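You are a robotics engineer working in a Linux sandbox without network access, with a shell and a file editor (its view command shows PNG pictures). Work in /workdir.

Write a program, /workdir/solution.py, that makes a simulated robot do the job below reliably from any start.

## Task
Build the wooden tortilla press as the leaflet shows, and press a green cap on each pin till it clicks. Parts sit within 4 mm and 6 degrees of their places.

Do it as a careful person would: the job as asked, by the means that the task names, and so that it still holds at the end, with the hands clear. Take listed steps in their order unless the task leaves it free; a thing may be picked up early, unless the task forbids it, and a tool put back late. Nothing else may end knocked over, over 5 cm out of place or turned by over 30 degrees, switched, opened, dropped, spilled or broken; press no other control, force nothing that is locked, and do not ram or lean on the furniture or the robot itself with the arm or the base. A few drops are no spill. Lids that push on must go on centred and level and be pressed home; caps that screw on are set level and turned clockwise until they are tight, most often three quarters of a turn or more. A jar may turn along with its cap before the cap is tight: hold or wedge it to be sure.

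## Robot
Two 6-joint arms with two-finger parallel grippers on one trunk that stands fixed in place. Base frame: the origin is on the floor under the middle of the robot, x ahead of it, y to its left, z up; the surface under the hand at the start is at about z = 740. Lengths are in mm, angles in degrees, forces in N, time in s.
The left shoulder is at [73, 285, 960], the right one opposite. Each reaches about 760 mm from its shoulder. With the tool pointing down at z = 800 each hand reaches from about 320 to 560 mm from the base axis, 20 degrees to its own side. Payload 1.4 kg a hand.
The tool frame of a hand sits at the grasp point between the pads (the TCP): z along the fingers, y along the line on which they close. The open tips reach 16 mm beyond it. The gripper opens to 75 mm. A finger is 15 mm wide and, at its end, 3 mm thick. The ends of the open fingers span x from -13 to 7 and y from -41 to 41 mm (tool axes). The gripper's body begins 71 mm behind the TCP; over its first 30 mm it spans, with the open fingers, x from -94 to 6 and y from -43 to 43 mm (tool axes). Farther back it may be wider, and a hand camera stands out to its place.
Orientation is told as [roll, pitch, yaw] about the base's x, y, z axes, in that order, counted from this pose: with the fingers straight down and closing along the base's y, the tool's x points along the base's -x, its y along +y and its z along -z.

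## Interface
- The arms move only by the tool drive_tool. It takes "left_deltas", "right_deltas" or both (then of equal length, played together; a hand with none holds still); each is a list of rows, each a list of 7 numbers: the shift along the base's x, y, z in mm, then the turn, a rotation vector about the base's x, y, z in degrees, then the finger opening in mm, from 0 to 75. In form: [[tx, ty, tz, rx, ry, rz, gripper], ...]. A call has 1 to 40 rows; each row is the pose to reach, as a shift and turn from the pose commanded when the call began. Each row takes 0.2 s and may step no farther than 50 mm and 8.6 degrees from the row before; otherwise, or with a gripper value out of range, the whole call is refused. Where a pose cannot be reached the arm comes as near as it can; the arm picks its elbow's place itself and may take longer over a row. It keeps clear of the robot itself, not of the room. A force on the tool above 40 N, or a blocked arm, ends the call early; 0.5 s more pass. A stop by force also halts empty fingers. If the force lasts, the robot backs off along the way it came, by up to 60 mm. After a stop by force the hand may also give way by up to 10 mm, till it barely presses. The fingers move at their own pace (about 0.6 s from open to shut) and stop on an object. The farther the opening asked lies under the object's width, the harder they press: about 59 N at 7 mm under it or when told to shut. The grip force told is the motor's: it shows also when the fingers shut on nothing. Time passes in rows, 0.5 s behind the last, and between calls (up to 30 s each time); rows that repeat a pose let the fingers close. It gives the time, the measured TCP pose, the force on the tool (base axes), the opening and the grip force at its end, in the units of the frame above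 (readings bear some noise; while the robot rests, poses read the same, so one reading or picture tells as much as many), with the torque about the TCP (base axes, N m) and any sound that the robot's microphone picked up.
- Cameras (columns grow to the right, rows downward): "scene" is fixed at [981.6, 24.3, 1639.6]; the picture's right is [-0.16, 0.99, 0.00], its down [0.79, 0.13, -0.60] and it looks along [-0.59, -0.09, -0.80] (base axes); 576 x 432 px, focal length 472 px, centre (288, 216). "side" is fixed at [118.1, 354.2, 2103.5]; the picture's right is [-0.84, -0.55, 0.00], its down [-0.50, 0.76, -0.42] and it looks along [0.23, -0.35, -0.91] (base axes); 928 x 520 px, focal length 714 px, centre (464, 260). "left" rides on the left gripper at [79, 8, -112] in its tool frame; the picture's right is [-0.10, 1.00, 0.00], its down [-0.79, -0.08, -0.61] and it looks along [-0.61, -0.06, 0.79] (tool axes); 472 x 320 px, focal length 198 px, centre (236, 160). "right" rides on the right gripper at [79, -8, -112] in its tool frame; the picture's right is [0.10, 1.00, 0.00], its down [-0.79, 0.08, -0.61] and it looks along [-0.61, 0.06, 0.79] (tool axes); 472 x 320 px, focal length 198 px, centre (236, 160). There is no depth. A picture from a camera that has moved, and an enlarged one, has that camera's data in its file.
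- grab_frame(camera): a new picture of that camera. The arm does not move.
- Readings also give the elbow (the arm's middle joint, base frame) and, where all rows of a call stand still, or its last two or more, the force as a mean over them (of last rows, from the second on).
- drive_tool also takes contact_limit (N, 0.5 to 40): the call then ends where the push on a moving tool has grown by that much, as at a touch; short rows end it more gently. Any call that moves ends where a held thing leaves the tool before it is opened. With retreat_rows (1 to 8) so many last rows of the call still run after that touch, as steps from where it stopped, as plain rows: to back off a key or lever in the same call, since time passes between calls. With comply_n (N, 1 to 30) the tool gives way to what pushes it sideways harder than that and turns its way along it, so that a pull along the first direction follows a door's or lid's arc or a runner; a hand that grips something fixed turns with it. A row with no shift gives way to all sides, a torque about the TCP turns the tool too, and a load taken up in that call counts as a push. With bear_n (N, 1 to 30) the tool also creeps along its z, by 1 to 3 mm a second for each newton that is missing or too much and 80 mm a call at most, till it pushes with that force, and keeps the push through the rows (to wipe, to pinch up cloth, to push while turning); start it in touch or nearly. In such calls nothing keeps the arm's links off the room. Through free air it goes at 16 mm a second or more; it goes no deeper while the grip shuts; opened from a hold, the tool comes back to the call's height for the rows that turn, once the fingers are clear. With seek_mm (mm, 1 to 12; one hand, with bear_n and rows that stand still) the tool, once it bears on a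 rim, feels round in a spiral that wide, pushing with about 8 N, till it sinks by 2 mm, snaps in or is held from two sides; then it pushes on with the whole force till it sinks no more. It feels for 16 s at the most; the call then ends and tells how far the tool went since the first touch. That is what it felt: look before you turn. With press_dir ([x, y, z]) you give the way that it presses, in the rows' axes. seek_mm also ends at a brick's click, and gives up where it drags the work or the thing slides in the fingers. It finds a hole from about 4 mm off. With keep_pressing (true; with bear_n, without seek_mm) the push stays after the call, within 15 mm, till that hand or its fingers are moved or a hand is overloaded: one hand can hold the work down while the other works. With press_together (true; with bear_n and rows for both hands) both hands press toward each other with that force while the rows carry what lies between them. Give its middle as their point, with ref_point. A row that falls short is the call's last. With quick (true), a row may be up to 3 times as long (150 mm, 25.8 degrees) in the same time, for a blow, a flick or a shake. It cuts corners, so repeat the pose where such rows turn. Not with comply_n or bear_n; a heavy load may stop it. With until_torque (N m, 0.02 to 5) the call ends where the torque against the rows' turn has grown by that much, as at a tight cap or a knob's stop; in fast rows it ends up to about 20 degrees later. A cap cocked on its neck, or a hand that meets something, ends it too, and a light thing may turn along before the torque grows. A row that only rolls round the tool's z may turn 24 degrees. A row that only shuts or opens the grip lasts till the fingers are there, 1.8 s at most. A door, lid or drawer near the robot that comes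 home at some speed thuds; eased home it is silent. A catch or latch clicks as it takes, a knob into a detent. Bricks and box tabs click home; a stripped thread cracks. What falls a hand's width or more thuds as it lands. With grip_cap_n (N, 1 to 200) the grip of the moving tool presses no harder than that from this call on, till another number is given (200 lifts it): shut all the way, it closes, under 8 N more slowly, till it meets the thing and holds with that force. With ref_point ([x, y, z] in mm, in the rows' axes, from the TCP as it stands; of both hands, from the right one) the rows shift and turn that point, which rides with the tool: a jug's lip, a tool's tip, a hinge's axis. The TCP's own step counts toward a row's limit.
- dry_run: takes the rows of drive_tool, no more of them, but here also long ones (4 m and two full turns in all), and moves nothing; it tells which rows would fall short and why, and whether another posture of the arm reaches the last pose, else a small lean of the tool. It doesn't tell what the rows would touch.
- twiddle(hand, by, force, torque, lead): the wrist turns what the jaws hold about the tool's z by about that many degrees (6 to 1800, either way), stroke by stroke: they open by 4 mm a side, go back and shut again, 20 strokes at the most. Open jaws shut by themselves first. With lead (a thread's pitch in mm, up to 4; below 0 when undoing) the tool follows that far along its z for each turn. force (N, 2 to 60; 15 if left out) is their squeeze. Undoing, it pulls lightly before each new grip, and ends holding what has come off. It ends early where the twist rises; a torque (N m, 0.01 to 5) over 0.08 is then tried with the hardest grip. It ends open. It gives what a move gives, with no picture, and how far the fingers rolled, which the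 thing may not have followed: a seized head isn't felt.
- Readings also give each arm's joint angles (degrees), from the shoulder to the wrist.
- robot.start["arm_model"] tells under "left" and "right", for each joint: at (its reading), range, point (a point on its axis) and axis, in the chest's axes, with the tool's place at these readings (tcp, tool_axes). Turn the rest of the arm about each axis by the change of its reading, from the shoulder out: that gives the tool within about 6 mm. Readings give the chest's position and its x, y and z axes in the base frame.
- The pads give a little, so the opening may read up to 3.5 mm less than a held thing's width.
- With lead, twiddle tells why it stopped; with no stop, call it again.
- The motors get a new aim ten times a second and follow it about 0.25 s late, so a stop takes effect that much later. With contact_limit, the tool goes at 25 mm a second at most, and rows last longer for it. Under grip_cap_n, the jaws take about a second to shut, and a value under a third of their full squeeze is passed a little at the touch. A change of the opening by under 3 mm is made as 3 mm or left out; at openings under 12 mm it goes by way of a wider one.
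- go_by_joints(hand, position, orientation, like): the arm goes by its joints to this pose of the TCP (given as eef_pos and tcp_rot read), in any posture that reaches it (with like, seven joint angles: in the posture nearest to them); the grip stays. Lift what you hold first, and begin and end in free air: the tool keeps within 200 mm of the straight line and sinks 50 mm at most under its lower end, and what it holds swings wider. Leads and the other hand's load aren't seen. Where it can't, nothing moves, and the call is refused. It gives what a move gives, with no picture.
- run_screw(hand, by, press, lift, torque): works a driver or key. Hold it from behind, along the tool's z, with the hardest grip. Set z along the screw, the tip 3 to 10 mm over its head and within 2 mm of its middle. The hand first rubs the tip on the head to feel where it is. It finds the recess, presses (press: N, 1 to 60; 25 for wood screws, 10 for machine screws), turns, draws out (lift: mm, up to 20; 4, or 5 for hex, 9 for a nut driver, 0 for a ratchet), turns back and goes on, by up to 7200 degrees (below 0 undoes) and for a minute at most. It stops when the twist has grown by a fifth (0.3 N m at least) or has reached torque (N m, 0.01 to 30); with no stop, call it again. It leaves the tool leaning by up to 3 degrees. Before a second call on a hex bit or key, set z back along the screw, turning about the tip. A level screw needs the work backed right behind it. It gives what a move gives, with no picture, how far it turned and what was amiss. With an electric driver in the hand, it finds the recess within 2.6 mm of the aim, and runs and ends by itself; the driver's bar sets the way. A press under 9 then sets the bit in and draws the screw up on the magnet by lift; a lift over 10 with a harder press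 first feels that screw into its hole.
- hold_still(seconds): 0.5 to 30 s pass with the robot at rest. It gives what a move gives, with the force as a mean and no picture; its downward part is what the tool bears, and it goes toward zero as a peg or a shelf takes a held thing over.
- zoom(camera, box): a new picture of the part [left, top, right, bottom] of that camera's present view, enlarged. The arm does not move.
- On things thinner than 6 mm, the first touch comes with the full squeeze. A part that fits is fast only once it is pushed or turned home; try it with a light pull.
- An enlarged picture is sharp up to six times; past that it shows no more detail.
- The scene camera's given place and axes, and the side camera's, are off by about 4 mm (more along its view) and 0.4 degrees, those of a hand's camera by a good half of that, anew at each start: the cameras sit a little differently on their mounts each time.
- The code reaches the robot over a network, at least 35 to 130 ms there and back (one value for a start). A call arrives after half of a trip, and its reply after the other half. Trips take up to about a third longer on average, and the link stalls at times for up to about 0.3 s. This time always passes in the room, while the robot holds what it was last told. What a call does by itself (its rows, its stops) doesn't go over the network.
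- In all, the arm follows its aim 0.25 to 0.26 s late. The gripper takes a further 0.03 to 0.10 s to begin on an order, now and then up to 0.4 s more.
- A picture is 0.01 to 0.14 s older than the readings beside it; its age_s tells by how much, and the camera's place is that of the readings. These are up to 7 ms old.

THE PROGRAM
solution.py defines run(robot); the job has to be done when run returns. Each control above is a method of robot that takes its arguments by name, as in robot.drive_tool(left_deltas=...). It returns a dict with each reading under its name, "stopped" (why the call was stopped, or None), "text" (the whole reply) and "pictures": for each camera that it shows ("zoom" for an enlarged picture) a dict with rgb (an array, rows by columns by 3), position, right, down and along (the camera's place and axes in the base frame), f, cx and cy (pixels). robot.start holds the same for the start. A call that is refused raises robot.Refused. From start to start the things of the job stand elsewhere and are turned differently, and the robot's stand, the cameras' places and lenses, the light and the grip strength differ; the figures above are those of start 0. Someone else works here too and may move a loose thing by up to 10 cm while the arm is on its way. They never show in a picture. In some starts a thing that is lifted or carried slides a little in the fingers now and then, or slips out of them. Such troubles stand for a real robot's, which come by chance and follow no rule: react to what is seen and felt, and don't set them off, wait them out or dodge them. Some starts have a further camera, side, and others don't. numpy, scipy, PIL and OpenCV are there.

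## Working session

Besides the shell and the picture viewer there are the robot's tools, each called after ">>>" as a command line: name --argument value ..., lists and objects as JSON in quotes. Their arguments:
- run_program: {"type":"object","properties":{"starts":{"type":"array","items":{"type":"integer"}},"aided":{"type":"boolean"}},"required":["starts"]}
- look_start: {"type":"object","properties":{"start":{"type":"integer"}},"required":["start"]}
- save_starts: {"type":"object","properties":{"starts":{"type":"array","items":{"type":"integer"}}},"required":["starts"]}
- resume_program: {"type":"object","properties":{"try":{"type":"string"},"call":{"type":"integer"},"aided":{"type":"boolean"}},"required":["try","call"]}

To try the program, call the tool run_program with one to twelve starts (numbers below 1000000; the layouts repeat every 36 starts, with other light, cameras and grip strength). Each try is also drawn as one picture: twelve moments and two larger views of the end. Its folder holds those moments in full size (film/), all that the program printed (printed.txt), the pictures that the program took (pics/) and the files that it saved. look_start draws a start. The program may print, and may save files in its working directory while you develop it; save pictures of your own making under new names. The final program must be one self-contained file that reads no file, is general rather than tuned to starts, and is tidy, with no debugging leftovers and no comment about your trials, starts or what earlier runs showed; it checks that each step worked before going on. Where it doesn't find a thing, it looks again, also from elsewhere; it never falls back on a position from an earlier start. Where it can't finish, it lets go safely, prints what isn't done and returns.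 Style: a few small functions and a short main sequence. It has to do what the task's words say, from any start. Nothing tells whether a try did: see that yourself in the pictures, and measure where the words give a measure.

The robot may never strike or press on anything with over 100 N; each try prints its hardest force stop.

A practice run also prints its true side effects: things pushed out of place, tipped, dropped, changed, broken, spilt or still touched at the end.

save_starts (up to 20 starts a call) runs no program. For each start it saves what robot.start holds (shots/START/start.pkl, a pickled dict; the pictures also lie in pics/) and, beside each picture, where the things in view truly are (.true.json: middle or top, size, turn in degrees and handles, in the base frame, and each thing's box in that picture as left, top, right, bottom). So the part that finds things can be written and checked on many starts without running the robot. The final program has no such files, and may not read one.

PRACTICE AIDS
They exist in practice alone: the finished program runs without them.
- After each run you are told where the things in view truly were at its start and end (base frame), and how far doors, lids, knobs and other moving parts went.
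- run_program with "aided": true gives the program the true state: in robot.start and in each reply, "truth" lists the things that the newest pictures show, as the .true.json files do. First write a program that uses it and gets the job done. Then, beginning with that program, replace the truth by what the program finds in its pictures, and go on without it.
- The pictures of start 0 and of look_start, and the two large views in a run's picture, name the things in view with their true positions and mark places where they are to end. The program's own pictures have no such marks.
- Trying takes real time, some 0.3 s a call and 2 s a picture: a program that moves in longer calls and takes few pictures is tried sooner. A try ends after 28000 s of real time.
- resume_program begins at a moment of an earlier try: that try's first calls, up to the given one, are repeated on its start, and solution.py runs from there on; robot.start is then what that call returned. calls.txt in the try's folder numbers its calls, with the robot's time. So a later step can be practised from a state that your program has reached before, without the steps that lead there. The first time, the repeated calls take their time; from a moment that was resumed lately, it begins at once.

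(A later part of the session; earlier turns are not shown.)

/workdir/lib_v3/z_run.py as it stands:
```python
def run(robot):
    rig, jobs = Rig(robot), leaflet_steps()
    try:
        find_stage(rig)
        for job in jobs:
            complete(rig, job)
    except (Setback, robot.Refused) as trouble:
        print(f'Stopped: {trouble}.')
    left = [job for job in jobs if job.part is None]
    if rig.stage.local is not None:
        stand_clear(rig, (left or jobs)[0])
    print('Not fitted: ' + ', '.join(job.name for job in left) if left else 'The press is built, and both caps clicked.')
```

```bash
cd /workdir && ls && wc -l lib/*.py && cat build.sh final.sh && cat lib/z_run.py xe.py
```

```text
__pycache__
an1.py
an2.py
an3.py
an4.py
an5.py
an6.py
an7.py
build.sh
cache
cal0.pkl
cal1.pkl
cal2.pkl
cal4.pkl
cal_test.py
cams0.pkl
ck.py
devlog.py
dimfit.py
dims.py
dry.py
ed.py
final.sh
final_v1.py
grip.py
kin0.py
lib
lib_v1
lib_v2
lib_v3
lib_v4
lib_v5
load.py
logtools.py
lst.py
m.png
m1.png
mkviews.py
mkworld.py
mont.py
nn.sh
par.sh
par2.sh
pics
pics.py
rect.py
runs
shots
showlog.py
solution.py
src
start0
t1.py
t10.py
t11.py
t12.py
t13.py
t14.py
t15.py
t16.py
t17.py
t18.py
t19.py
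t2.py
t20.py
t21.py
t22.py
t23.py
t24.py
t25.py
t26.py
t27.py
t28.py
t29.py
t3.py
t30.py
t31.py
t32.py
t33.py
t34.py
t35.py
t36.py
t37.py
t38.py
t39.py
t4.py
t40.py
t41.py
t42.py
t43.py
t44.py
t45.py
t46.py
t47.py
t48.py
t49.py
t5.py
t50.py
t51.py
t52.py
t53.py
t54.py
t55.py
t56.py
t57.py
t58.py
t59.py
t6.py
t60.py
t61.py
t62.py
t63.py
t7.py
t8.py
t9.py
views
vis0.py
vw.py
xa.py
xb.py
xc.py
xcommon.py
xd.py
xe.py
xf.py
xg.py
xh.py
xi.py
xj.py
xk.py
xm.py
   82 lib/a_geometry.py
   86 lib/b2_parts.py
  118 lib/b_shapes.py
  189 lib/c_vision.py
  167 lib/d_arm.py
  101 lib/e_rig.py
  141 lib/f_motion.py
   81 lib/g_look.py
  199 lib/h_find.py
   65 lib/i_survey.py
  171 lib/j_plan.py
   84 lib/k_jobs.py
  151 lib/l_handle.py
   53 lib/m_cap.py
   99 lib/n_main.py
   12 lib/z_run.py
 1799 total
#!/bin/bash
# usage: build.sh [extra files...]  -> solution.py
cd /workdir
cat lib/a_geometry.py lib/b_shapes.py lib/c_vision.py lib/b2_parts.py lib/d_arm.py lib/e_rig.py lib/f_motion.py lib/g_look.py $(ls lib/[h-y]_*.py 2>/dev/null) "$@" > solution.py
python3 -m py_compile solution.py && wc -l solution.py
#!/bin/bash
# the final program: the library without its notes
cd /workdir && ./build.sh lib/z_run.py >/dev/null && grep -v "note(" solution.py > /tmp/s.py && cp /tmp/s.py solution.py && python3 -m py_compile solution.py && wc -l solution.py && (python3 -m pyflakes solution.py 2>/dev/null; awk 'length>130' solution.py | wc -l)
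def run(robot):
    rig, jobs = Rig(robot), leaflet_steps()
    try:
        find_stage(rig)
        while job := next_job(rig, jobs):
            complete(rig, job)
    except (Setback, robot.Refused) as trouble:
        print(f'Stopped: {trouble}.')
    left = [job for job in jobs if job.part is None]
    if rig.stage.local is not None:
        stand_clear(rig, (left or jobs)[0])
    print('Not fitted: ' + ', '.join(job.name for job in left) if left else 'The press is built, and both caps clicked.')
def run(robot):
    rig=resume(robot)
    try:
        if rig is None:
            rig=Rig(robot);rig.jobs=leaflet_steps();find_stage(rig)
        while job:=next_job(rig,rig.jobs):
            complete(rig,job);checkpoint(rig,job.name)
    except (Setback,robot.Refused) as e: print('GAVE UP',e);note('GAVE UP',e)
    stand_clear(rig,([j for j in rig.jobs if not j.part] or rig.jobs)[0]);note('END')
```

```bash
cd /workdir && cat lib/m_cap.py lib/n_main.py
```

```text
# ---------------------------------------------------------------- the caps

def brace(rig, job, pin):
    """Takes the job's pin by its head from the front, and slides it home; returns the arm, and the pin's pose in it."""
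    arm = rig.arms[job.place[1] > 0]
    ways = grips(Y, X, 20, [-44 * X], range(-50, 51, 10), 12) + grips(Y, -Z, 20, [-41 * X], range(-40, 41, 10), 5)
    way, holds = rig.stage.T[:3, 0], np.array([grip for grip, _, _ in all_round(ways, X, 10)])
    tools = pin.T @ holds
    costs = push_costs(arm, tools, pin.T[:3, 3], HARDEST_PUSH * way) + strain(arm.solve(tools)) + strain(arm.solve(tools @ BACK))
    for k in np.argsort(costs)[:np.isfinite(costs).sum()]:
        solids = arm.solids(arm.solve(np.array([tools[k], tools[k] @ BACK])), opening(20))
        if crowding(rig, arm, pin, tools[k], 20, STILL) < 0.7 + 0.3 * rig.setbacks and clearance(solids, rig.other(arm).solids()).min() > 25:
            break
    else:
        raise Setback('no way to back the pin')
    arm.grip = opening(20)
    note('brace', arm.name, costs[k], tools[k][:3, 2], tools[k][:3, 1], arm.solve(tools[k]))
    travel(rig, arm, arm.solve(tools[k] @ BACK))
    confirm(rig, arm, pin, spread(1.5, 1.5))
    glide(rig, arm, pin.T @ holds[k] @ pose(-18 * Z))
    settle(rig, arm, pin.T @ holds[k] @ pose(-18 * Z), HERE, (1.5, 1.5, 2, 2, 2, 2))
    glide(rig, arm, pin.T @ holds[k], pace=3)
    settle(rig, arm, pin.T @ holds[k], HERE, (1.5, 1, 1.5, 2, 2, 2))
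    set_grip(rig, arm, 0)
    note('  width', arm.width, gap(pin.T @ holds[k], arm.tool))
    if abs(arm.width - 20) > 4:
        raise Setback('the fingers missed the head of the pin')
    tip = inv(arm.tool) @ pin.T
    glide(rig, arm, moved(pin.T, way * (3 + job.left(rig, pin.T))), tip, pace=2)
    pin.local = arm.tool @ tip
    return arm, tip


def press(fitting, other, backing):
    """Gives cap and pin ever harder pushes against each other till the cap clicks, and eases off again."""
    rig, arm, backed = fitting.rig, fitting.arm, other.solve(other.tool)

    def push(forces):
        q, forces = arm.solve(fitting.goal(fitting.left()) @ inv(fitting.tip())), np.reshape(forces, (-1, 1))
        paths = {arm: q + arm.give(q, forces * fitting.way, fitting.tip()),
                 other: backed + other.give(backed, -1.05 * forces * fitting.way, backing)}
        rig.drive({hand: np.clip(path, LOWER + 3, UPPER - 3) for hand, path in paths.items()})
        note('    push', forces.max(), gap(fitting.goal(0), arm.tool @ fitting.tip()), rig.clicked())

    for force in range(4, HARDEST_PUSH + 5, 2):
        push(np.interp((1, 2, 3, 4, 4, 4, 4, 3, 2, 1, 0), (0, 4), (min(force, 8), force)))
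        if rig.clicked():
            break
    push((6, 4, 2, 0))
    if not rig.clicked():
        raise Setback('the cap does not click')


# ---------------------------------------------------------------- the job

def fit_part(rig, job):
    """Fetches a part and puts it in the job's place; a cap is pressed on while the other hand backs its pin."""
    move = bring(rig, job)
    fitting = Fitting(rig, job, move)
    fitting.hover()
    if job.name == 'cap':
        other, backing = brace(rig, job.hosts[0], job.hosts[0].part)
        fitting.insert(4, 5)
        press(fitting, other, backing)
        release(rig, move.arm)
        release(rig, other)
    else:
        fitting.insert(max(0.8, job.left(rig, move.target) - 2.5), 12)
        release(rig, move.arm)
    confirm(rig, move.arm, move.part, spread(1.5, 1.5), None, job.supports(rig))


def push_home(rig, job):
    """Slides a pin home that is through both posts but stands out."""
    for pin in job.candidates(rig):
        if pin.name == 'pin' and not rig.holder(pin) and job.engages(rig, pin) and job.left(rig, pin.T) < 24:
            park(rig, rig.arms[job.place[1] < 0])
            arm, _ = brace(rig, job, pin)
            rig.busy = pin
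            release(rig, arm)
            confirm(rig, arm, pin, spread(2.5, 2.5), None, job.supports(rig))


def draw_back(rig, job, arm):
    """Gets a hand out of the work, with the part that it still holds, unless that is a cap which has clicked."""
    if arm.held and arm.width > 5 and not (job.name == 'cap' and rig.clicked()):
        if job.engages(rig, arm.held):
            glide(rig, arm, moved(arm.tool, job.way_out(rig, arm.held.T)))
    elif arm.held or room_along(rig, arm, arm.q[None])[0] < 6:
        release(rig, arm)


def recover(rig, job):
    """After a setback, frees the hands, and has the part looked for again that they were busy with."""
    for arm in sorted(rig.arms, key=lambda arm: arm.held is None):
        draw_back(rig, job, arm)
    part = rig.busy
    if part and (arm := rig.holder(part)):
        remeasure(rig, arm, part, 3 * slippage(arm))
    elif part:
        for arm in rig.arms:
            rise(rig, arm)
        part.hunches = [part.T, job.seat(rig) @ inv(job.nearest_turn(rig, part))]
        part.local = rig.busy = None


def complete(rig, job):
    """Does one step of the leaflet; after a setback, tries again in another way."""
    rig.heard, rig.busy = [], None
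    for rig.setbacks in range(10):
        try:
            note('JOB', job.name, job.place, rig.setbacks)
            rig.laundry.local = moved(rig.stage.T, -10 * max(0, rig.setbacks - 2) * Z)
            if rig.setbacks:
                recover(rig, job)
            find_parts(rig)
            for action in (push_home, fit_part, push_home):
                if not job.check(rig):
                    action(rig, job)
            if job.check(rig):
                return
        except (Setback, rig.robot.Refused, ValueError) as trouble:
            note('SETBACK', trouble, *([__import__('traceback').format_exc()] if isinstance(trouble, ValueError) else []))
            print(f'{job.name}: {trouble}')
    raise Setback(f'the {job.name} could not be fitted')


def next_job(rig, jobs):
    """The next step of the leaflet; of the posts, those that stand upright go first."""
    left = [job for job in jobs if job.part is None]
    easy = [job for job in left if 'post' in job.name and any(abs(part.T[2, 2]) > 0.9 for part in job.candidates(rig))]
    return (easy or left or [None])[0]


def set_aside(rig, job, arm):
    """Puts down what the arm holds, on a free place that it can reach."""
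    part, grip = arm.held, inv(arm.grasp())
    for T in resting_places(rig, part, job.turns, 600):
        if np.isfinite(strain(arm.solve(T @ grip))) and crowding(rig, arm, part, T @ grip, arm.width, LIFT) < 1.5:
            return put_down(rig, arm, T)


def stand_clear(rig, job):
    """Frees the hands and takes them away from the work."""
    for arm in rig.arms * 3:
        with contextlib.suppress(Setback, rig.robot.Refused, ValueError):
            draw_back(rig, job, arm)
            if arm.held:
                set_aside(rig, job, arm)
            park(rig, arm)
```

```bash
cd /workdir && cat lib/a_geometry.py lib/b2_parts.py lib/d_arm.py
```

```text
"""Builds the wooden tortilla press: posts, lid, pin, lever, pin, caps.

The cameras match the edges of known shapes, which places the parts and calibrates the arms.
Lengths are in mm and angles in degrees; a pose is a 4x4 matrix in the base frame.
"""
import contextlib
import dataclasses
import functools
import itertools

import cv2
import numpy as np
from numpy.linalg import inv, norm
from scipy.linalg import block_diag
from scipy.spatial.transform import Rotation

X, Y, Z = np.eye(3)
RAD = np.pi / 180
RANDOM = np.random.default_rng(0)


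class Setback(Exception):
    """A step did not work out."""


# ---------------------------------------------------------------- geometry

def pose(shift=(0, 0, 0), turn=(0, 0, 0)):
    """Pose(s) from shift(s) and rotation vector(s)."""
    shift, turn = np.broadcast_arrays(np.asarray(shift, float), np.asarray(turn, float))
    T = np.zeros(shift.shape[:-1] + (4, 4))
    T[..., :3, :3] = Rotation.from_rotvec(turn.reshape(-1, 3) * RAD).as_matrix().reshape(shift.shape + (3,))
    T[..., :3, 3], T[..., 3, 3] = shift, 1
    return T


def spin(axis, angle):
    return pose(turn=np.multiply.outer(angle, axis))


def rotvec(T):
    R = T[..., :3, :3]
    return Rotation.from_matrix(R.reshape(-1, 3, 3)).as_rotvec().reshape(R.shape[:-1]) / RAD


def gap(A, B):
    """Shift and turn that lead from A to B, in A's axes."""
    D = inv(A) @ B
    return np.concatenate([D[..., :3, 3], rotvec(D)], -1)


def nudge(T, step):
    return T @ pose(step[..., :3], step[..., 3:])


def carry(T, points):
    """Points (n, 3) as placed by the pose(s) T."""
    return np.asarray(points, float) @ T[..., :3, :3].swapaxes(-1, -2) + T[..., None, :3, 3]


def moved(T, shift):
    return pose(shift) @ T


def between(A, B, count):
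    """Poses on the straight way from A to B, without A."""
    return nudge(A, np.outer(np.arange(1, count + 1) / count, gap(A, B)))


def unit(v):
    return v / np.maximum(norm(v, axis=-1, keepdims=True), 1e-9)


def spread(shift, turn):
    """Covariance of a pose from its deviations in shift and in turn."""
    return np.diag(np.r_[np.broadcast_to(shift, 3), np.broadcast_to(turn, 3)] ** 2.0)


def grid(*axes):
    return np.array(list(itertools.product(*axes)), float)


# ---------------------------------------------------------------- the parts

LIGHT, DARK = ((0.18, 0.12), (-0.34, 0.15)), ((0.42, 0.16), (-0.25, 0.2))
RED, GREEN, WHITE = ((0.78, 0.18), (-0.09, 0.11)), ((-0.34, 0.09), (-0.36, 0.1)), ((0.07, 0.12), (-0.1, 0.12))
PINCH = pose((-3, 0, 8))  # the pads' middle in the tool's frame


class Part(Body):
    """A loose thing, with its hue, the ways it can rest and be gripped, and its weight in N."""

    def __init__(self, name, shape, hue, rests, grips=(), weight=0):
        super().__init__(name, shape)
        self.hue, self.weight = hue, weight
        self.hunches, self.unsure, self.fitted = [], False, False
        self.grips, self.widths, self.costs = (np.array([grip[k] for grip in grips]) for k in range(3))
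        radius = norm(shape.skin, axis=1).max()
        self.grain, self.guesses = 4 if radius < 200 else 8, 40 if radius < 60 else 12
        self.yaw_step = min(20, 2.2 * self.grain / radius / RAD)
        self.slides = pose(np.outer((-0.4, -0.2, 0.2, 0.4), shape.half * (shape.half == shape.half.max())))
        self.rests = grounded(shape, pose(turn=rests))
        leans = [spin(axis, angle) @ T for T in self.rests for axis in (X, Y) for angle in (-25, 25)]
        self.leans = grounded(shape, np.array(leans))


def grounded(shape, poses):
    return moved(poses, -carry(poses, shape.skin)[..., 2].min(-1)[:, None] * Z)


def grips(closing, down, width, points, tilts, reach, cost=0.0):
    """Tool poses in a part's frame whose fingers reach that far down past a point, with their widths and costs.

    A positive tilt leans the hand toward its camera.
    """
    ends, found = gripper_shape(0).skin[gripper_shape(0).skin[:, 2] > -1], []
    for sign, point, tilt in itertools.product((1, -1), points, tilts):
        axes = np.array([np.cross(sign * closing, down), sign * closing, down]).T
        T = pose(point, rotvec(axes)) @ spin(Y, -tilt) @ inv(PINCH)
        T = moved(T, (reach - ((carry(T, ends) - point) @ down).max()) * down)
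        found.append((T, width, cost + ((tilt - 10) / 60) ** 2))
    return found


def all_round(ways, axis, step):
    return [(S @ T, *rest) for S in spin(axis, np.arange(0, 360, step)) for T, *rest in ways]


def make_post(name, height, hue):
    top, spots = [height / 2 * Z], np.outer((height / 2 - 18, 0, 20 - height / 2), Z)
    ways = grips(X, -Z, 14, top, range(-60, 61, 10), 26) + grips(Y, -Z, 32, top, range(-60, 61, 10), 26)
    flat = grips(X, Y, 14, spots, range(-30, 46, 15), 12)
    for roll, reach in ((0, 5), (-10, 2), (10, 2)):
        down, across, _ = spin(Z, roll)[:3, :3].T
        flat += grips(across, down, 32, spots, (-30, -15, 0, 15, 25, 35, 45), reach, abs(roll) / 7)
    rests = [0 * X, 180 * X, 90 * X, -90 * X, 90 * Y, -90 * Y]
    return Part(name, post_shape(height), hue, rests, ways + all_round(flat, Z, 180), height / 350)


def make_lid():
    ways = grips(X, -Z, 28, [(0, y, 35) for y in (4, -12, 20)], range(-30, 51, 10), 10)
    return Part('lid', lid_shape(), DARK, [0 * X], ways, 4.0)


def make_lever():
    ways = grips(X, -Z, 28, np.outer((0, -30, 30), Y), range(-30, 51, 10), 8)
    return Part('lever', lever_shape(), DARK, [0 * X, 90 * Y], all_round(ways, Y, 180), 1.3)


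def make_pin():
    ways = grips(Y, -Z, 20, [-39 * X], range(-10, 51, 10), 7.5)
    return Part('pin', pin_shape(), RED, [0 * X], all_round(ways, X, 45), 0.35)


def make_cap():
    ways = grips(Y, -Z, 20, [3 * X, 8 * X], range(-45, 46, 15), 7.5)
    return Part('cap', cap_shape(), GREEN, [0 * X, 90 * Y, -90 * Y], all_round(ways, X, 45), 0.1)


def make_leaflet():
    return Part('leaflet', leaflet_shape(), WHITE, [-60 * Y])


def make_parts():
    posts = [make_post(*kind) for kind in [('tall post', 99.8, DARK)] * 2 + [('short post', 74.6, LIGHT)] * 2]
    return [make_leaflet(), make_lid(), make_lever(), make_pin(), make_pin(), make_cap(), make_cap(), *posts]


# ---------------------------------------------------------------- the arms

LOWER = np.array([-148, -88, 2, -88, 2, -118.])
UPPER = np.array([173, 118, 175, 88, 178, 118.])
FRICTION = np.array([0.28, 0.45, 0.3, 0.65, 0.68, 0.5])  # degrees by which a joint trails its aim
LOAD_FRICTION = np.array([0, 0.085, 0.07, 0.15, 0.15, 0])  # and by how many more for each N m
JUMP = np.array([0.06, 0.15, 0.25, 0.18, 0.15, 0.18])  # degrees by which a sticking joint misses a short step
STIFFNESS = np.array([80, 80, 80, 10, 10, 10]) * 1000 * RAD  # N mm for each degree
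WRIST_TO_TOOL = pose((44, 0, 166.3))
LINK_SHAPES = {1: Shape([((-45, -50, -40), (45, 50, 305))], pitch=40), 2: Shape([((-100, -45, -35), (35, 45, 280))], pitch=40),
               3: Shape([((-70, -38, 35), (70, 38, 108)), ((-35, -45, -35), (35, 45, 40))], pitch=25),
               6: Shape([((-14, -14, -126), (78, 14, -108)), ((74, -21, -134), (100, 21, -103))])}
OFFSET, DRIFT, SAG, PLAY, BASE, MOUNT = (slice(k, k + 6) for k in range(0, 36, 6))
DOUBTS = np.r_[1, 1, 1, 3, 3, 3, [0.08] * 6, 0.1, 0.2, 0.2, 0.5, 0.5, 0.5, [0.08] * 6,
               10, 10, 5, 0.7, 0.7, 0.7, 2.5, 2.5, 2.5, 0.3, 0.3, 0.3]


@functools.cache
def gripper_shape(width):
    boxes = [((-96, -52, -86), (9, 52, -58)), ((-92, -30, -140), (-14, 30, -86))]
    for back, front in itertools.pairwise((-58, -46, -37, -28, -20, -12, -6, 0, 5, 10, 13, 16)):
        heel = np.interp(back, (-51, -37, -22, 0, 16), (-93, -55, -40, -20, -7))
        thickness = np.interp(back, (-55, 0, 16), (27, 7, 3))
        boxes += [((heel, y, back), (7, y + thickness, front)) for y in (width / 2, -width / 2 - thickness)]
    return Shape(boxes)


def weight_torques(q):
    """Roughly what the arm's own weight asks of each joint, in N m."""
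    upper, fore, hand = np.moveaxis(np.cumsum(q[..., 1:4], -1) * RAD, -1, 0)
    side = (q[..., 4] - 90) * RAD
    wrist = (1.07 + 0.55 * np.cos(side)) * np.sin(hand)
    elbow = wrist + 4.9 * np.sin(fore) - 1.4 * np.cos(fore)
    return np.stack([0 * side, elbow + 8.5 * np.sin(upper), elbow, wrist, 0.55 * np.cos(hand) * np.sin(side), 0 * side], -1)


def picture_pose(picture):
    axes = np.array([picture['right'], picture['down'], picture['along']]).T
    return pose(picture['position'], rotvec(axes))


def leverage(T, frame, shift=np.zeros(3), turn=np.zeros(3)):
    """How the pose T moves, in its own axes, when a frame that carries it shifts and turns in that frame's axes."""
    D = inv(T) @ frame
    shift, turn = D[:3, :3] @ shift, D[:3, :3] @ turn
    return np.r_[shift + np.cross(D[:3, 3], turn) * RAD, turn]


class Arm:
    """One arm: its kinematics, and a running estimate of how far it truly is from what its motors read."""

    def __init__(self, name, start):
        self.name, self.sign = name, 1 if name == 'right' else -1
        self.stand = pose((60, -300 * self.sign, 960))
        self.axes = (self.sign * Z, Y, Y, Y, self.sign * X, self.sign * Z)
        self.errors, self.cov = np.zeros(36), np.diag(DOUBTS ** 2)
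        self.mount = inv(self.told_pose(start)) @ picture_pose(start['pictures'][name])
        self.camera = Body(name)
        self.q = np.delete(start[name + '_joint angles'], 2)
        self.lean, self.drags, self.grip, self.held = np.zeros(6), np.zeros((2, 6)), 75.0, None
        self.read(start)
        self.aim, self.adrift = self.q, False

    def told_pose(self, reply):
        T = pose(reply[self.name + '_eef_pos'])
        T[:3, :3] = Rotation.from_euler('xyz', reply[self.name + '_tcp_rot'], degrees=True).as_matrix() * (-1, 1, -1)
        return T

    def frames(self, q, stand):
        """The frames of the six joints and of the tool."""
        shifts = ((0, 0, 0), (20, 0, 0), (0, 0, 264), (-60, 0, 245), (0, 0, 74), (0, 0, 0))
        angles = np.moveaxis(q - (0, 0, 0, 0, 90, 0), -1, 0)
        steps = [pose(shift, np.multiply.outer(angle, axis)) for shift, angle, axis in zip(shifts, angles, self.axes)]
        return list(itertools.accumulate([stand, *steps, WRIST_TO_TOOL], np.matmul))[1:]

    def ideal_tool(self, q):
        return self.frames(q, self.stand)[-1]

    def bend(self, q):
        """True joint angles less the read ones."""
        e = self.errors
        return e[OFFSET] + e[DRIFT] + e[SAG] * weight_torques(q) + e[PLAY] * self.lean

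    def true_stand(self):
        return nudge(self.stand, self.errors[BASE])

    def true_frames(self, q):
        return self.frames(q + self.bend(q), self.true_stand())

    def jacobian(self, frames, T):
        return np.array([leverage(T, frame, turn=axis) for frame, axis in zip(frames, self.axes)]).T

    def solve(self, T):
        """Joint readings at which the tool truly stands at the pose(s) T; NaN where it cannot."""
        W = inv(self.true_stand()) @ T @ inv(WRIST_TO_TOOL)
        x, y, z = np.moveaxis(W[..., :3, 3], -1, 0)
        swing = np.arctan2(y, x)
        M = spin(Z, -swing / RAD) @ W
        pitch = np.arctan2(M[..., 0, 2], M[..., 2, 2]) % (2 * np.pi)
        out, up, forearm = np.hypot(x, y) - 20 - 74 * np.sin(pitch), z - 74 * np.cos(pitch), np.hypot(60, 245)
        cosine = (out ** 2 + up ** 2 - 264 ** 2 - forearm ** 2) / (2 * 264 * forearm)
        fold = np.arccos(np.clip(cosine, -1, 1))
        shoulder = np.arctan2(out, up) - np.arctan2(forearm * np.sin(fold), 264 + forearm * cosine)
        elbow = fold + np.arctan2(60, 245)
        q = np.stack([self.sign * swing, shoulder, elbow, pitch - shoulder - elbow,
                      np.pi / 2 - self.sign * np.arcsin(np.clip(M[..., 1, 2], -1, 1)),
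                      self.sign * np.arctan2(M[..., 1, 0], M[..., 1, 1])], -1) / RAD
        return np.where(np.abs(cosine)[..., None] < 1, q - self.bend(q), np.nan)

    def read(self, reply):
        """Takes in a reply's readings; the tool's read pose refines the rounded joint angles."""
        q = np.delete(reply[self.name + '_joint angles'], 2)
        frames = self.frames(q, self.stand)
        rows = np.vstack([np.eye(6), self.jacobian(frames, frames[-1]) * np.repeat([[0.4], [1]], 3, 0)])
        miss = gap(frames[-1], self.told_pose(reply)) * np.repeat([0.4, 1], 3)
        q = q + np.linalg.lstsq(rows, np.r_[np.zeros(6), miss], rcond=None)[0]
        keep = np.ones(36)
        keep[DRIFT] = np.exp(-norm(q - self.q) / 25)
        self.errors, self.cov = self.errors * keep, self.cov * np.outer(keep, keep) + np.diag(DOUBTS ** 2 * (1 - keep ** 2))
        self.lean = np.where(np.abs(q - self.q) > 0.15, np.sign(q - self.q), self.lean)
        self.q, self.width = q, reply[self.name + '_width']
        self.told = reply[self.name + '_eef_pos'], reply[self.name + '_tcp_rot']
        self.predict()

    def predict(self):
        frames = self.true_frames(self.q)
        self.tool = frames[-1]
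        self.expected = self.camera.local = nudge(self.tool @ self.mount, self.errors[MOUNT])
        J, stand = self.jacobian(frames, self.expected), self.true_stand()
        base = np.array([leverage(self.expected, stand, unit6[:3], unit6[3:]) for unit6 in np.eye(6)]).T
        self.slopes = np.hstack([J, J, J * weight_torques(self.q), J * self.lean, base, np.eye(6)])
        self.camera.cov = self.slopes @ self.cov @ self.slopes.T + spread(0.1, 0.02)

    def learn(self):
        """Passes what the pictures told of the camera's pose on to the estimate of the errors."""
        before = self.slopes @ self.cov @ self.slopes.T + spread(0.1, 0.02)
        gain = self.cov @ self.slopes.T @ inv(before)
        self.errors = self.errors + gain @ gap(self.expected, self.camera.local)
        self.cov = self.cov - gain @ (before - self.camera.cov) @ gain.T
        self.predict()

    def solids(self, q=None, width=None):
        """The gripper and the links, at one posture or at many."""
        frames = self.true_frames(self.q if q is None else q)
        hand = Body(self.name, gripper_shape(round(self.width if width is None else width)), frames[-1])
        return [hand] + [Body(self.name, shape, frames[k]) for k, shape in LINK_SHAPES.items()]

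    def lag(self, q, way):
        """By how much the joints trail their aims when they go that way, from -1 to 1."""
        learnt = self.drags[0] * (1 - way) / 2 + self.drags[1] * (1 + way) / 2
        return way * (FRICTION + LOAD_FRICTION * np.abs(weight_torques(q))) + learnt

    def give(self, q, force, tip):
        """How far beyond q the soft joints must aim to push with a force at the tip, and to bear the load."""
        frames = self.true_frames(q)
        loads = [(force, frames[-1] @ tip)]
        if self.held:
            loads.append((self.held.weight * Z, frames[-1] @ self.grasp()))
        torques = sum(np.stack([np.sum(np.cross(T[..., :3, 3] - frame[..., :3, 3], push) * (frame[..., :3, :3] @ axis), -1)
                                for frame, axis in zip(frames, self.axes)], -1) for push, T in loads)
        return torques / STIFFNESS

    def grasp(self):
        """The held part's pose in the tool's frame."""
        return inv(self.tool) @ self.held.T
```

```bash
cd /workdir && cat lib/e_rig.py lib/f_motion.py lib/g_look.py
```

```text
# ---------------------------------------------------------------- driving and looking

class Rig:
    """The robot with its two arms, its fixed cameras, and the things that it knows of."""

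    def __init__(self, robot):
        self.robot, self.heard, self.setbacks, self.busy = robot, [], 0, None
        self.left, self.right = self.arms = [Arm(name, robot.start) for name in ('left', 'right')]
        self.lenses = robot.start['pictures']
        self.fixed = [Body(name, None, picture_pose(picture), spread(4, 0.4))
                      for name, picture in self.lenses.items() if name not in ('left', 'right')]
        self.stage, self.parts = Part('stage', stage_shape(), DARK, [0 * X]), make_parts()
        self.furniture, self.keep_out, self.laundry = [], [], None

    def other(self, arm):
        return self.left if arm is self.right else self.right

    def holder(self, part):
        return next((arm for arm in self.arms if arm.held is part), None)

    def placed(self):
        return [part for part in self.parts if part.local is not None]

    def things(self):
        return self.furniture + self.keep_out + [self.stage] + self.placed()

    def obstacles(self, arm):
        return [thing for thing in self.things() if thing is not arm.held] + self.other(arm).solids()

    def clicked(self):
        return any('snap' in line or 'click' in line for line in self.heard)

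    def hear(self, reply):
        self.heard += [line for line in reply['text'].splitlines() if line.startswith('heard')]
        if 'heard' in reply['text']: note('TEXT', [l for l in reply['text'].splitlines() if 'heard' in l])
        return reply

    def take(self, reply):
        for arm in self.arms:
            arm.read(reply)
        return self.hear(reply)

    def drive(self, paths, **options):
        """Plays lists of joint aims, one for each arm that is to move."""
        length = max(map(len, paths.values()))
        paths = {arm: np.array([arm.aim, *path] + [path[-1]] * (length - len(path))) for arm, path in paths.items()}
        splits = np.ceil(np.max([stride(arm, path, 46, 8) for arm, path in paths.items()], 0) + 1e-6)
        marks = np.concatenate([k + np.arange(1, n + 1) / n for k, n in enumerate(splits)])
        for first in range(0, len(marks), 40):
            rows = {}
            for arm, path in paths.items():
                aims = np.array([np.interp(marks[first:first + 40], range(length + 1), joint) for joint in path.T]).T
                start, poses = arm.ideal_tool(arm.aim), arm.ideal_tool(aims)
                rows[arm.name + '_deltas'] = np.c_[poses[:, :3, 3] - start[:3, 3], rotvec(poses @ inv(start)),
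                                                   np.full(len(aims), arm.grip)].tolist()
                arm.aim = aims[-1]
            reply = self.take(self.robot.drive_tool(**rows, **options))
            if reply['stopped'] or 'out of reach' in reply['text']:
                note('STOPPED', reply['stopped'], [line for line in reply['text'].split('\n') if not line.startswith(('left_', 'right_', 'chest'))])
                for arm in self.arms if reply['stopped'] else paths:
                    arm.aim, arm.adrift = arm.q, arm in paths
                for arm in paths:
                    self.regain(arm)
                raise Setback(reply['stopped'] or 'a move fell short')

    def regain(self, arm):
        """A call that ends early leaves the arm's aim in doubt; makes it aim at where it is, if the robot agrees."""
        with contextlib.suppress(self.robot.Refused):
            aim, (position, orientation) = arm.q, arm.told
            self.take(self.robot.go_by_joints(hand=arm.name, position=list(position), orientation=list(orientation)))
            arm.aim, arm.adrift = aim, False

    def blockers(self, camera):
        return [body for arm in self.arms for body in arm.solids()[:1 if arm.camera is camera else None]]

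    def snap(self, camera, point=None, span=None):
        """A view from the camera; with a span, enlarged to show about that many mm around the point."""
        blockers = self.blockers(camera)
        if span is None:
            return View(self.hear(self.robot.grab_frame(camera=camera.name))['pictures'][camera.name], camera, blockers)
        whole = View(self.lenses[camera.name], camera)
        (pixel,), (depth,) = whole.project(point[None])
        half = whole.size / 2 * np.clip(span * whole.f / depth / whole.size[1], 1 / 6, 1)
        pixel = np.clip(pixel, half, whole.size - half)
        box = np.round(np.r_[pixel - half, pixel + half]).tolist()
        return View(self.hear(self.robot.zoom(camera=camera.name, box=box))['pictures']['zoom'], camera, blockers)


def stride(arm, postures, shift, turn):
    """How many times that shift or turn the tool moves from each posture to the next."""
    poses = arm.ideal_tool(postures)
    moves = gap(poses[:-1], poses[1:])
    return np.maximum(norm(moves[:, :3], axis=1) / shift, norm(moves[:, 3:], axis=1) / turn)


def steps(arm, start, end, shift=35, turn=7):
    """Postures from start to end, at most that many mm and degrees apart."""
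    count = int(8 * stride(arm, np.linspace(start, end, 9), shift, turn).max()) + 1
    return list(np.linspace(start, end, count + 1)[1:])


# ---------------------------------------------------------------- moving

PARKED = np.array([-25, -10, 100, 70, 90, 0.])
STILL, HERE = np.zeros(3), np.eye(4)
TRUNK = Shape([((-95, -440, 798), (157, 440, 855))] + [((20, y - 40, 855), (100, y + 40, 1000)) for y in (-300, 300)], pitch=999)


def clearance(movers, obstacles, most=30.0):
    """The least distance between the movers, at each of their many poses, and the obstacles."""
    least = np.full(len(movers[0].local), most)
    for mover in movers:
        skin, middle, half = mover.shape.skin, mover.shape.middle, mover.shape.half
        for body in obstacles:
            local = inv(body.T) @ mover.local
            centres, extents = carry(local, [middle])[:, 0], np.abs(local[:, :3, :3]) @ half
            for low, high in body.shape.boxes:
                near = np.maximum(low - centres - extents, centres - extents - high).max(1) < least
                if near.any():
                    points = np.float32(local[near, :3, :3]) @ np.float32(skin.T) + np.float32(local[near, :3, 3:])
                    apart = np.maximum(np.float32(low)[:, None] - points, points - np.float32(high)[:, None])
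                    least[near] = np.minimum(least[near], apart.max(1).min(1))
    return least


def strain(q):
    """How near postures are to the joints' limits and to a stretched elbow; infinite if too near."""
    room = np.nan_to_num(np.minimum(q - LOWER - (0, 0, 20, 0, 0, 0), UPPER - q))
    return np.where(room.min(-1) > 6, np.exp(np.minimum(6 - room, 0) / 10).sum(-1), np.inf)


def room_from_robot(arm, postures, width, load=()):
    """The room between the hand and the rest of the robot, as it truly is and as the robot itself reckons it."""
    hand, upper_arm, forearm, wrist, camera = arm.solids(np.vstack([postures, postures - arm.bend(postures)]), width)
    folded = [Body('', body.shape, inv(upper_arm.local) @ body.local) for body in (hand, camera)]
    trunk = Body('trunk', TRUNK, arm.true_stand() @ inv(arm.stand))
    room = np.minimum(clearance([hand, forearm, wrist, camera], [trunk], 45.0),
                      clearance(folded, [Body('', upper_arm.shape, HERE)], 45.0) + 4)
    room = (room.reshape(2, -1) - [[4], [11]]).min(0)
    return np.minimum(room, clearance(load, [trunk])) if load else room


def room_along(rig, arm, postures):
    width = max(arm.width, arm.grip)
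    solids = arm.solids(postures, width)
    load = [Body('load', arm.held.shape, solids[0].local @ arm.grasp())] if arm.held else []
    return np.minimum(clearance(solids + load, rig.obstacles(arm)), room_from_robot(arm, postures, width, load))


def route(rig, arm, goal):
    """Joint aims that take the arm to the goal, well clear of everything."""
    ends = np.array([arm.q, goal])
    end_room, end_tools = room_along(rig, arm, ends), arm.true_frames(ends)[-1]
    for attempt in range(500):
        size, chance, care = min(attempt, 60) ** 0.5, attempt > 3, 1 - attempt / 600
        above = arm.solve(moved(end_tools, size * (7 * Z + chance * RANDOM.normal(0, 3, (2, 3)))))
        vias = ends + size * (chance * RANDOM.normal(0, 2, (2, 6)) + (0, -7, 0, 5, 0, 0))
        stops = np.array([arm.q, above[0], *vias, above[1], goal])
        wanted = np.isfinite(strain(stops)) & (attempt > 0) & (RANDOM.random(6) > 0.3 * chance)
        legs = list(itertools.pairwise([arm.q, *stops[1:-1][wanted[1:-1]], goal]))
        path = np.array([q for leg in legs for q in steps(arm, *leg, 15, 4)])
        away = norm((arm.true_frames(path)[-1][:, None] - end_tools)[..., :3, 3], axis=-1)
        if (room_along(rig, arm, path) >= np.minimum((end_room - 3 + 0.15 * care * away).min(1), 25 * care)).all():
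            return [q for leg in legs for q in steps(arm, *leg)]
    raise Setback(f'no free way for the {arm.name} arm')


def travel(rig, arm, goal):
    """Goes round all obstacles to a posture, and eases into it."""
    if np.isnan(goal).any():
        raise Setback(f'out of the {arm.name} arm\'s reach')
    path = np.array([arm.q, *route(rig, arm, goal)])
    last = np.linspace(path[-2], goal, 11)[[5, 8, 9, 10]]
    play(rig, arm, np.vstack([path[1:-1], last]))
    if arm.adrift and not arm.held:
        rig.regain(arm)


def aims_for(arm, postures, force=STILL, tip=HERE):
    """Aims that make the joints pass through the postures in spite of friction and load."""
    ahead = postures[np.minimum(np.arange(len(postures)) + 1, len(postures) - 1)]
    behind = np.vstack([arm.q, arm.q, postures])[:len(postures)]
    lags = arm.lag(postures, np.clip((ahead - behind) / 0.12, -1, 1))
    return np.clip(postures + lags + arm.give(postures, force, tip), LOWER + 3, UPPER - 3)


def play(rig, arm, postures, force=STILL, tip=HERE):
    """Goes through the postures, and learns from the last stretch how far the joints trail."""
    if np.isnan(postures).any():
        raise Setback(f'out of the {arm.name} arm\'s reach')
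    stretch = postures[-1] - np.vstack([arm.q, postures])[-6:][0]
    rig.drive({arm: aims_for(arm, postures, force, tip)})
    arm.drags += 0.25 * np.clip(postures[-1] - arm.q, -0.6, 0.6) * (np.outer((-1, 1), stretch) > 2)


def glide(rig, arm, target, tip=HERE, force=STILL, pace=5.0):
    """Moves the tip (a frame riding on the tool) straight to the target, by about pace mm a row."""
    start = arm.tool @ tip
    way = gap(start, target)
    count = int(max(norm(way[:3]), 3 * norm(way[3:])) / pace) + 2
    shares = np.r_[0.02, np.arange(1, count) / (count - 0.6), 1]
    play(rig, arm, arm.solve(nudge(start, np.outer(shares, way)) @ inv(tip)), force, tip)


def creep(rig, arm, target, tip, within, force=STILL):
    """A short step toward the target, by those of the sticky joints that are likeliest to bring the tip within the bounds."""
    here, within = arm.tool @ tip, np.array(within)
    miss, slopes = gap(here, target) / within, arm.jacobian(arm.true_frames(arm.q), here) / within[:, None]
    used = grid(*[(0, 1)] * 6)[1:]
    changes = np.linalg.pinv(slopes * used[:, None]) @ miss * used
    scatter = used * JUMP * norm(slopes, axis=0) * np.where(changes * arm.lean < 0, 1.5, 1)
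    change = changes[np.argmin(norm(miss - changes @ slopes.T, axis=1) ** 2 + norm(scatter, axis=1) ** 2)]
    change = change / max(1, np.abs(change).max() / 6)
    way, rest = np.sign(change), arm.q + arm.give(arm.q, STILL, tip)
    lag = np.where(way * (arm.aim - rest - arm.lag(arm.q, way)) > 0, arm.aim - rest, arm.lag(arm.q, way))
    lag = np.clip(lag, arm.lag(arm.q, -1) - 0.6, arm.lag(arm.q, 1) + 0.6)
    aim = np.clip(arm.q + arm.give(arm.q, force, tip) + lag + change, LOWER + 3, UPPER - 3)
    rig.drive({arm: aim - np.outer((0.8, 0.5, 0.25, 0), change)})


def settle(rig, arm, target, tip, within):
    """Creeps up on the target till the tip is within the bounds."""
    for _ in range(7):
        if (np.abs(gap(arm.tool @ tip, target)) >= within).any():
            creep(rig, arm, target, tip, within)


def set_grip(rig, arm, opening):
    arm.grip = float(min(opening, 75))
    rig.drive({arm: [arm.aim] * 4})


def park(rig, arm):
    if norm(arm.q - PARKED) > 10:
        travel(rig, arm, PARKED)


def rise(rig, arm):
    if arm.tool[2, 3] < rig.stage.T[2, 3] + 200:
        travel(rig, arm, arm.q - (0, 20, 0, 0, 0, 0))


# ---------------------------------------------------------------- looking

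def take_bearings(rig, views):
    """Places a camera whose pose is still doubtful by the bed and the board."""
    camera, solids = views[0].camera, [rig.stage] + rig.placed()
    start, doubt = camera.local, camera.cov
    swivel(views[0], [rig.stage])
    camera.cov = spread(np.sqrt(np.diag(doubt)[:3]) + 5, 1)
    fit(views[:1], [rig.stage], [camera], solids)
    camera.cov = spread(3, 0.5)
    share, count = agreement(fit(views, [rig.stage], [camera], solids, (0.5, 0.1)), rig.stage)
    if share > 0.55 and count > 100:
        camera.cov = inv(inv(camera.cov) + inv(doubt))
        return True
    camera.local, camera.cov = start, doubt
    return False


def observe(rig, views, parts=()):
    """Fits the cameras and the given parts to the views; returns the agreement for each view and body."""
    cameras = list(dict.fromkeys([view.camera for view in views] + [part.parent for part in parts if part.parent]))
    found = fit(views, [rig.stage, *parts], cameras + list(parts), [rig.stage] + rig.placed())
    for arm in rig.arms:
        if arm.camera in cameras:
            arm.learn()
    for camera in rig.fixed:
        if camera in cameras:
            camera.cov = camera.cov + spread(0.1, 0.01)
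    return found


def sight(rig, camera, points):
    """The share of the points that the camera can see now."""
    view = View(rig.lenses[camera.name], camera)
    solids = [rig.stage] + rig.placed() + rig.blockers(camera)
    return np.mean(view.holds(*view.project(points)) & (first_hit(camera.T[:3, 3], points, solids, 1) > 0.97))


def fixed_views(rig, point, span):
    """Enlarged views of the point from those fixed cameras that see it."""
    around = point + grid((-20, 20), (-20, 20), (10, 30))
    return [rig.snap(camera, point, span) for camera in rig.fixed if sight(rig, camera, around) > 0.4]


def vantage(rig, arm, point, distance, side=Z):
    """The cost and the posture from which the arm's camera sees the point best, from about that side."""
    back = unit(side + RANDOM.normal(0, 0.5, (1500, 3)))
    right = unit(np.cross(back, RANDOM.normal(size=back.shape)))
    eyes = pose(point + back * distance * RANDOM.uniform(0.9, 1.2, (len(back), 1)))
    eyes[:, :3, :3] = np.stack([right, np.cross(right, back), -back], -1)
    postures = arm.solve(eyes @ spin(X, -17) @ inv(arm.mount))
    costs = strain(postures) + 4 * (1 - back @ unit(side)) + np.nan_to_num(norm(postures - arm.q, axis=1)) / 150
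    best = np.argsort(costs)[:min(60, np.isfinite(costs).sum())]
    for k in best[room_along(rig, arm, postures[best]) > 25] if len(best) else ():
        if first_hit(eyes[k, :3, 3], point[None], rig.placed() + rig.other(arm).solids())[0] > 0.85:
            return costs[k], postures[k]
    return np.inf, None


def overview(rig, point, span, distance=340, side=Z, arms=None):
    """Views of the surroundings of a point from the better placed of the arms, fit to keep."""
    offers = [(*vantage(rig, arm, point, distance, side), arm) for arm in arms or rig.arms]
    _, posture, arm = min(offers, key=lambda offer: offer[0])
    if posture is None:
        return []
    try:
        travel(rig, arm, posture)
    except Setback:
        return []
    views = [rig.snap(arm.camera), rig.snap(arm.camera, point, span)]
    if np.diag(arm.camera.cov)[3:].max() < 0.6:
        observe(rig, views)
    elif take_bearings(rig, views):
        arm.learn()
    else:
        return []
    for view in views:
        view.camera = Body(arm.name, None, arm.camera.T, arm.camera.cov)
    return views
```

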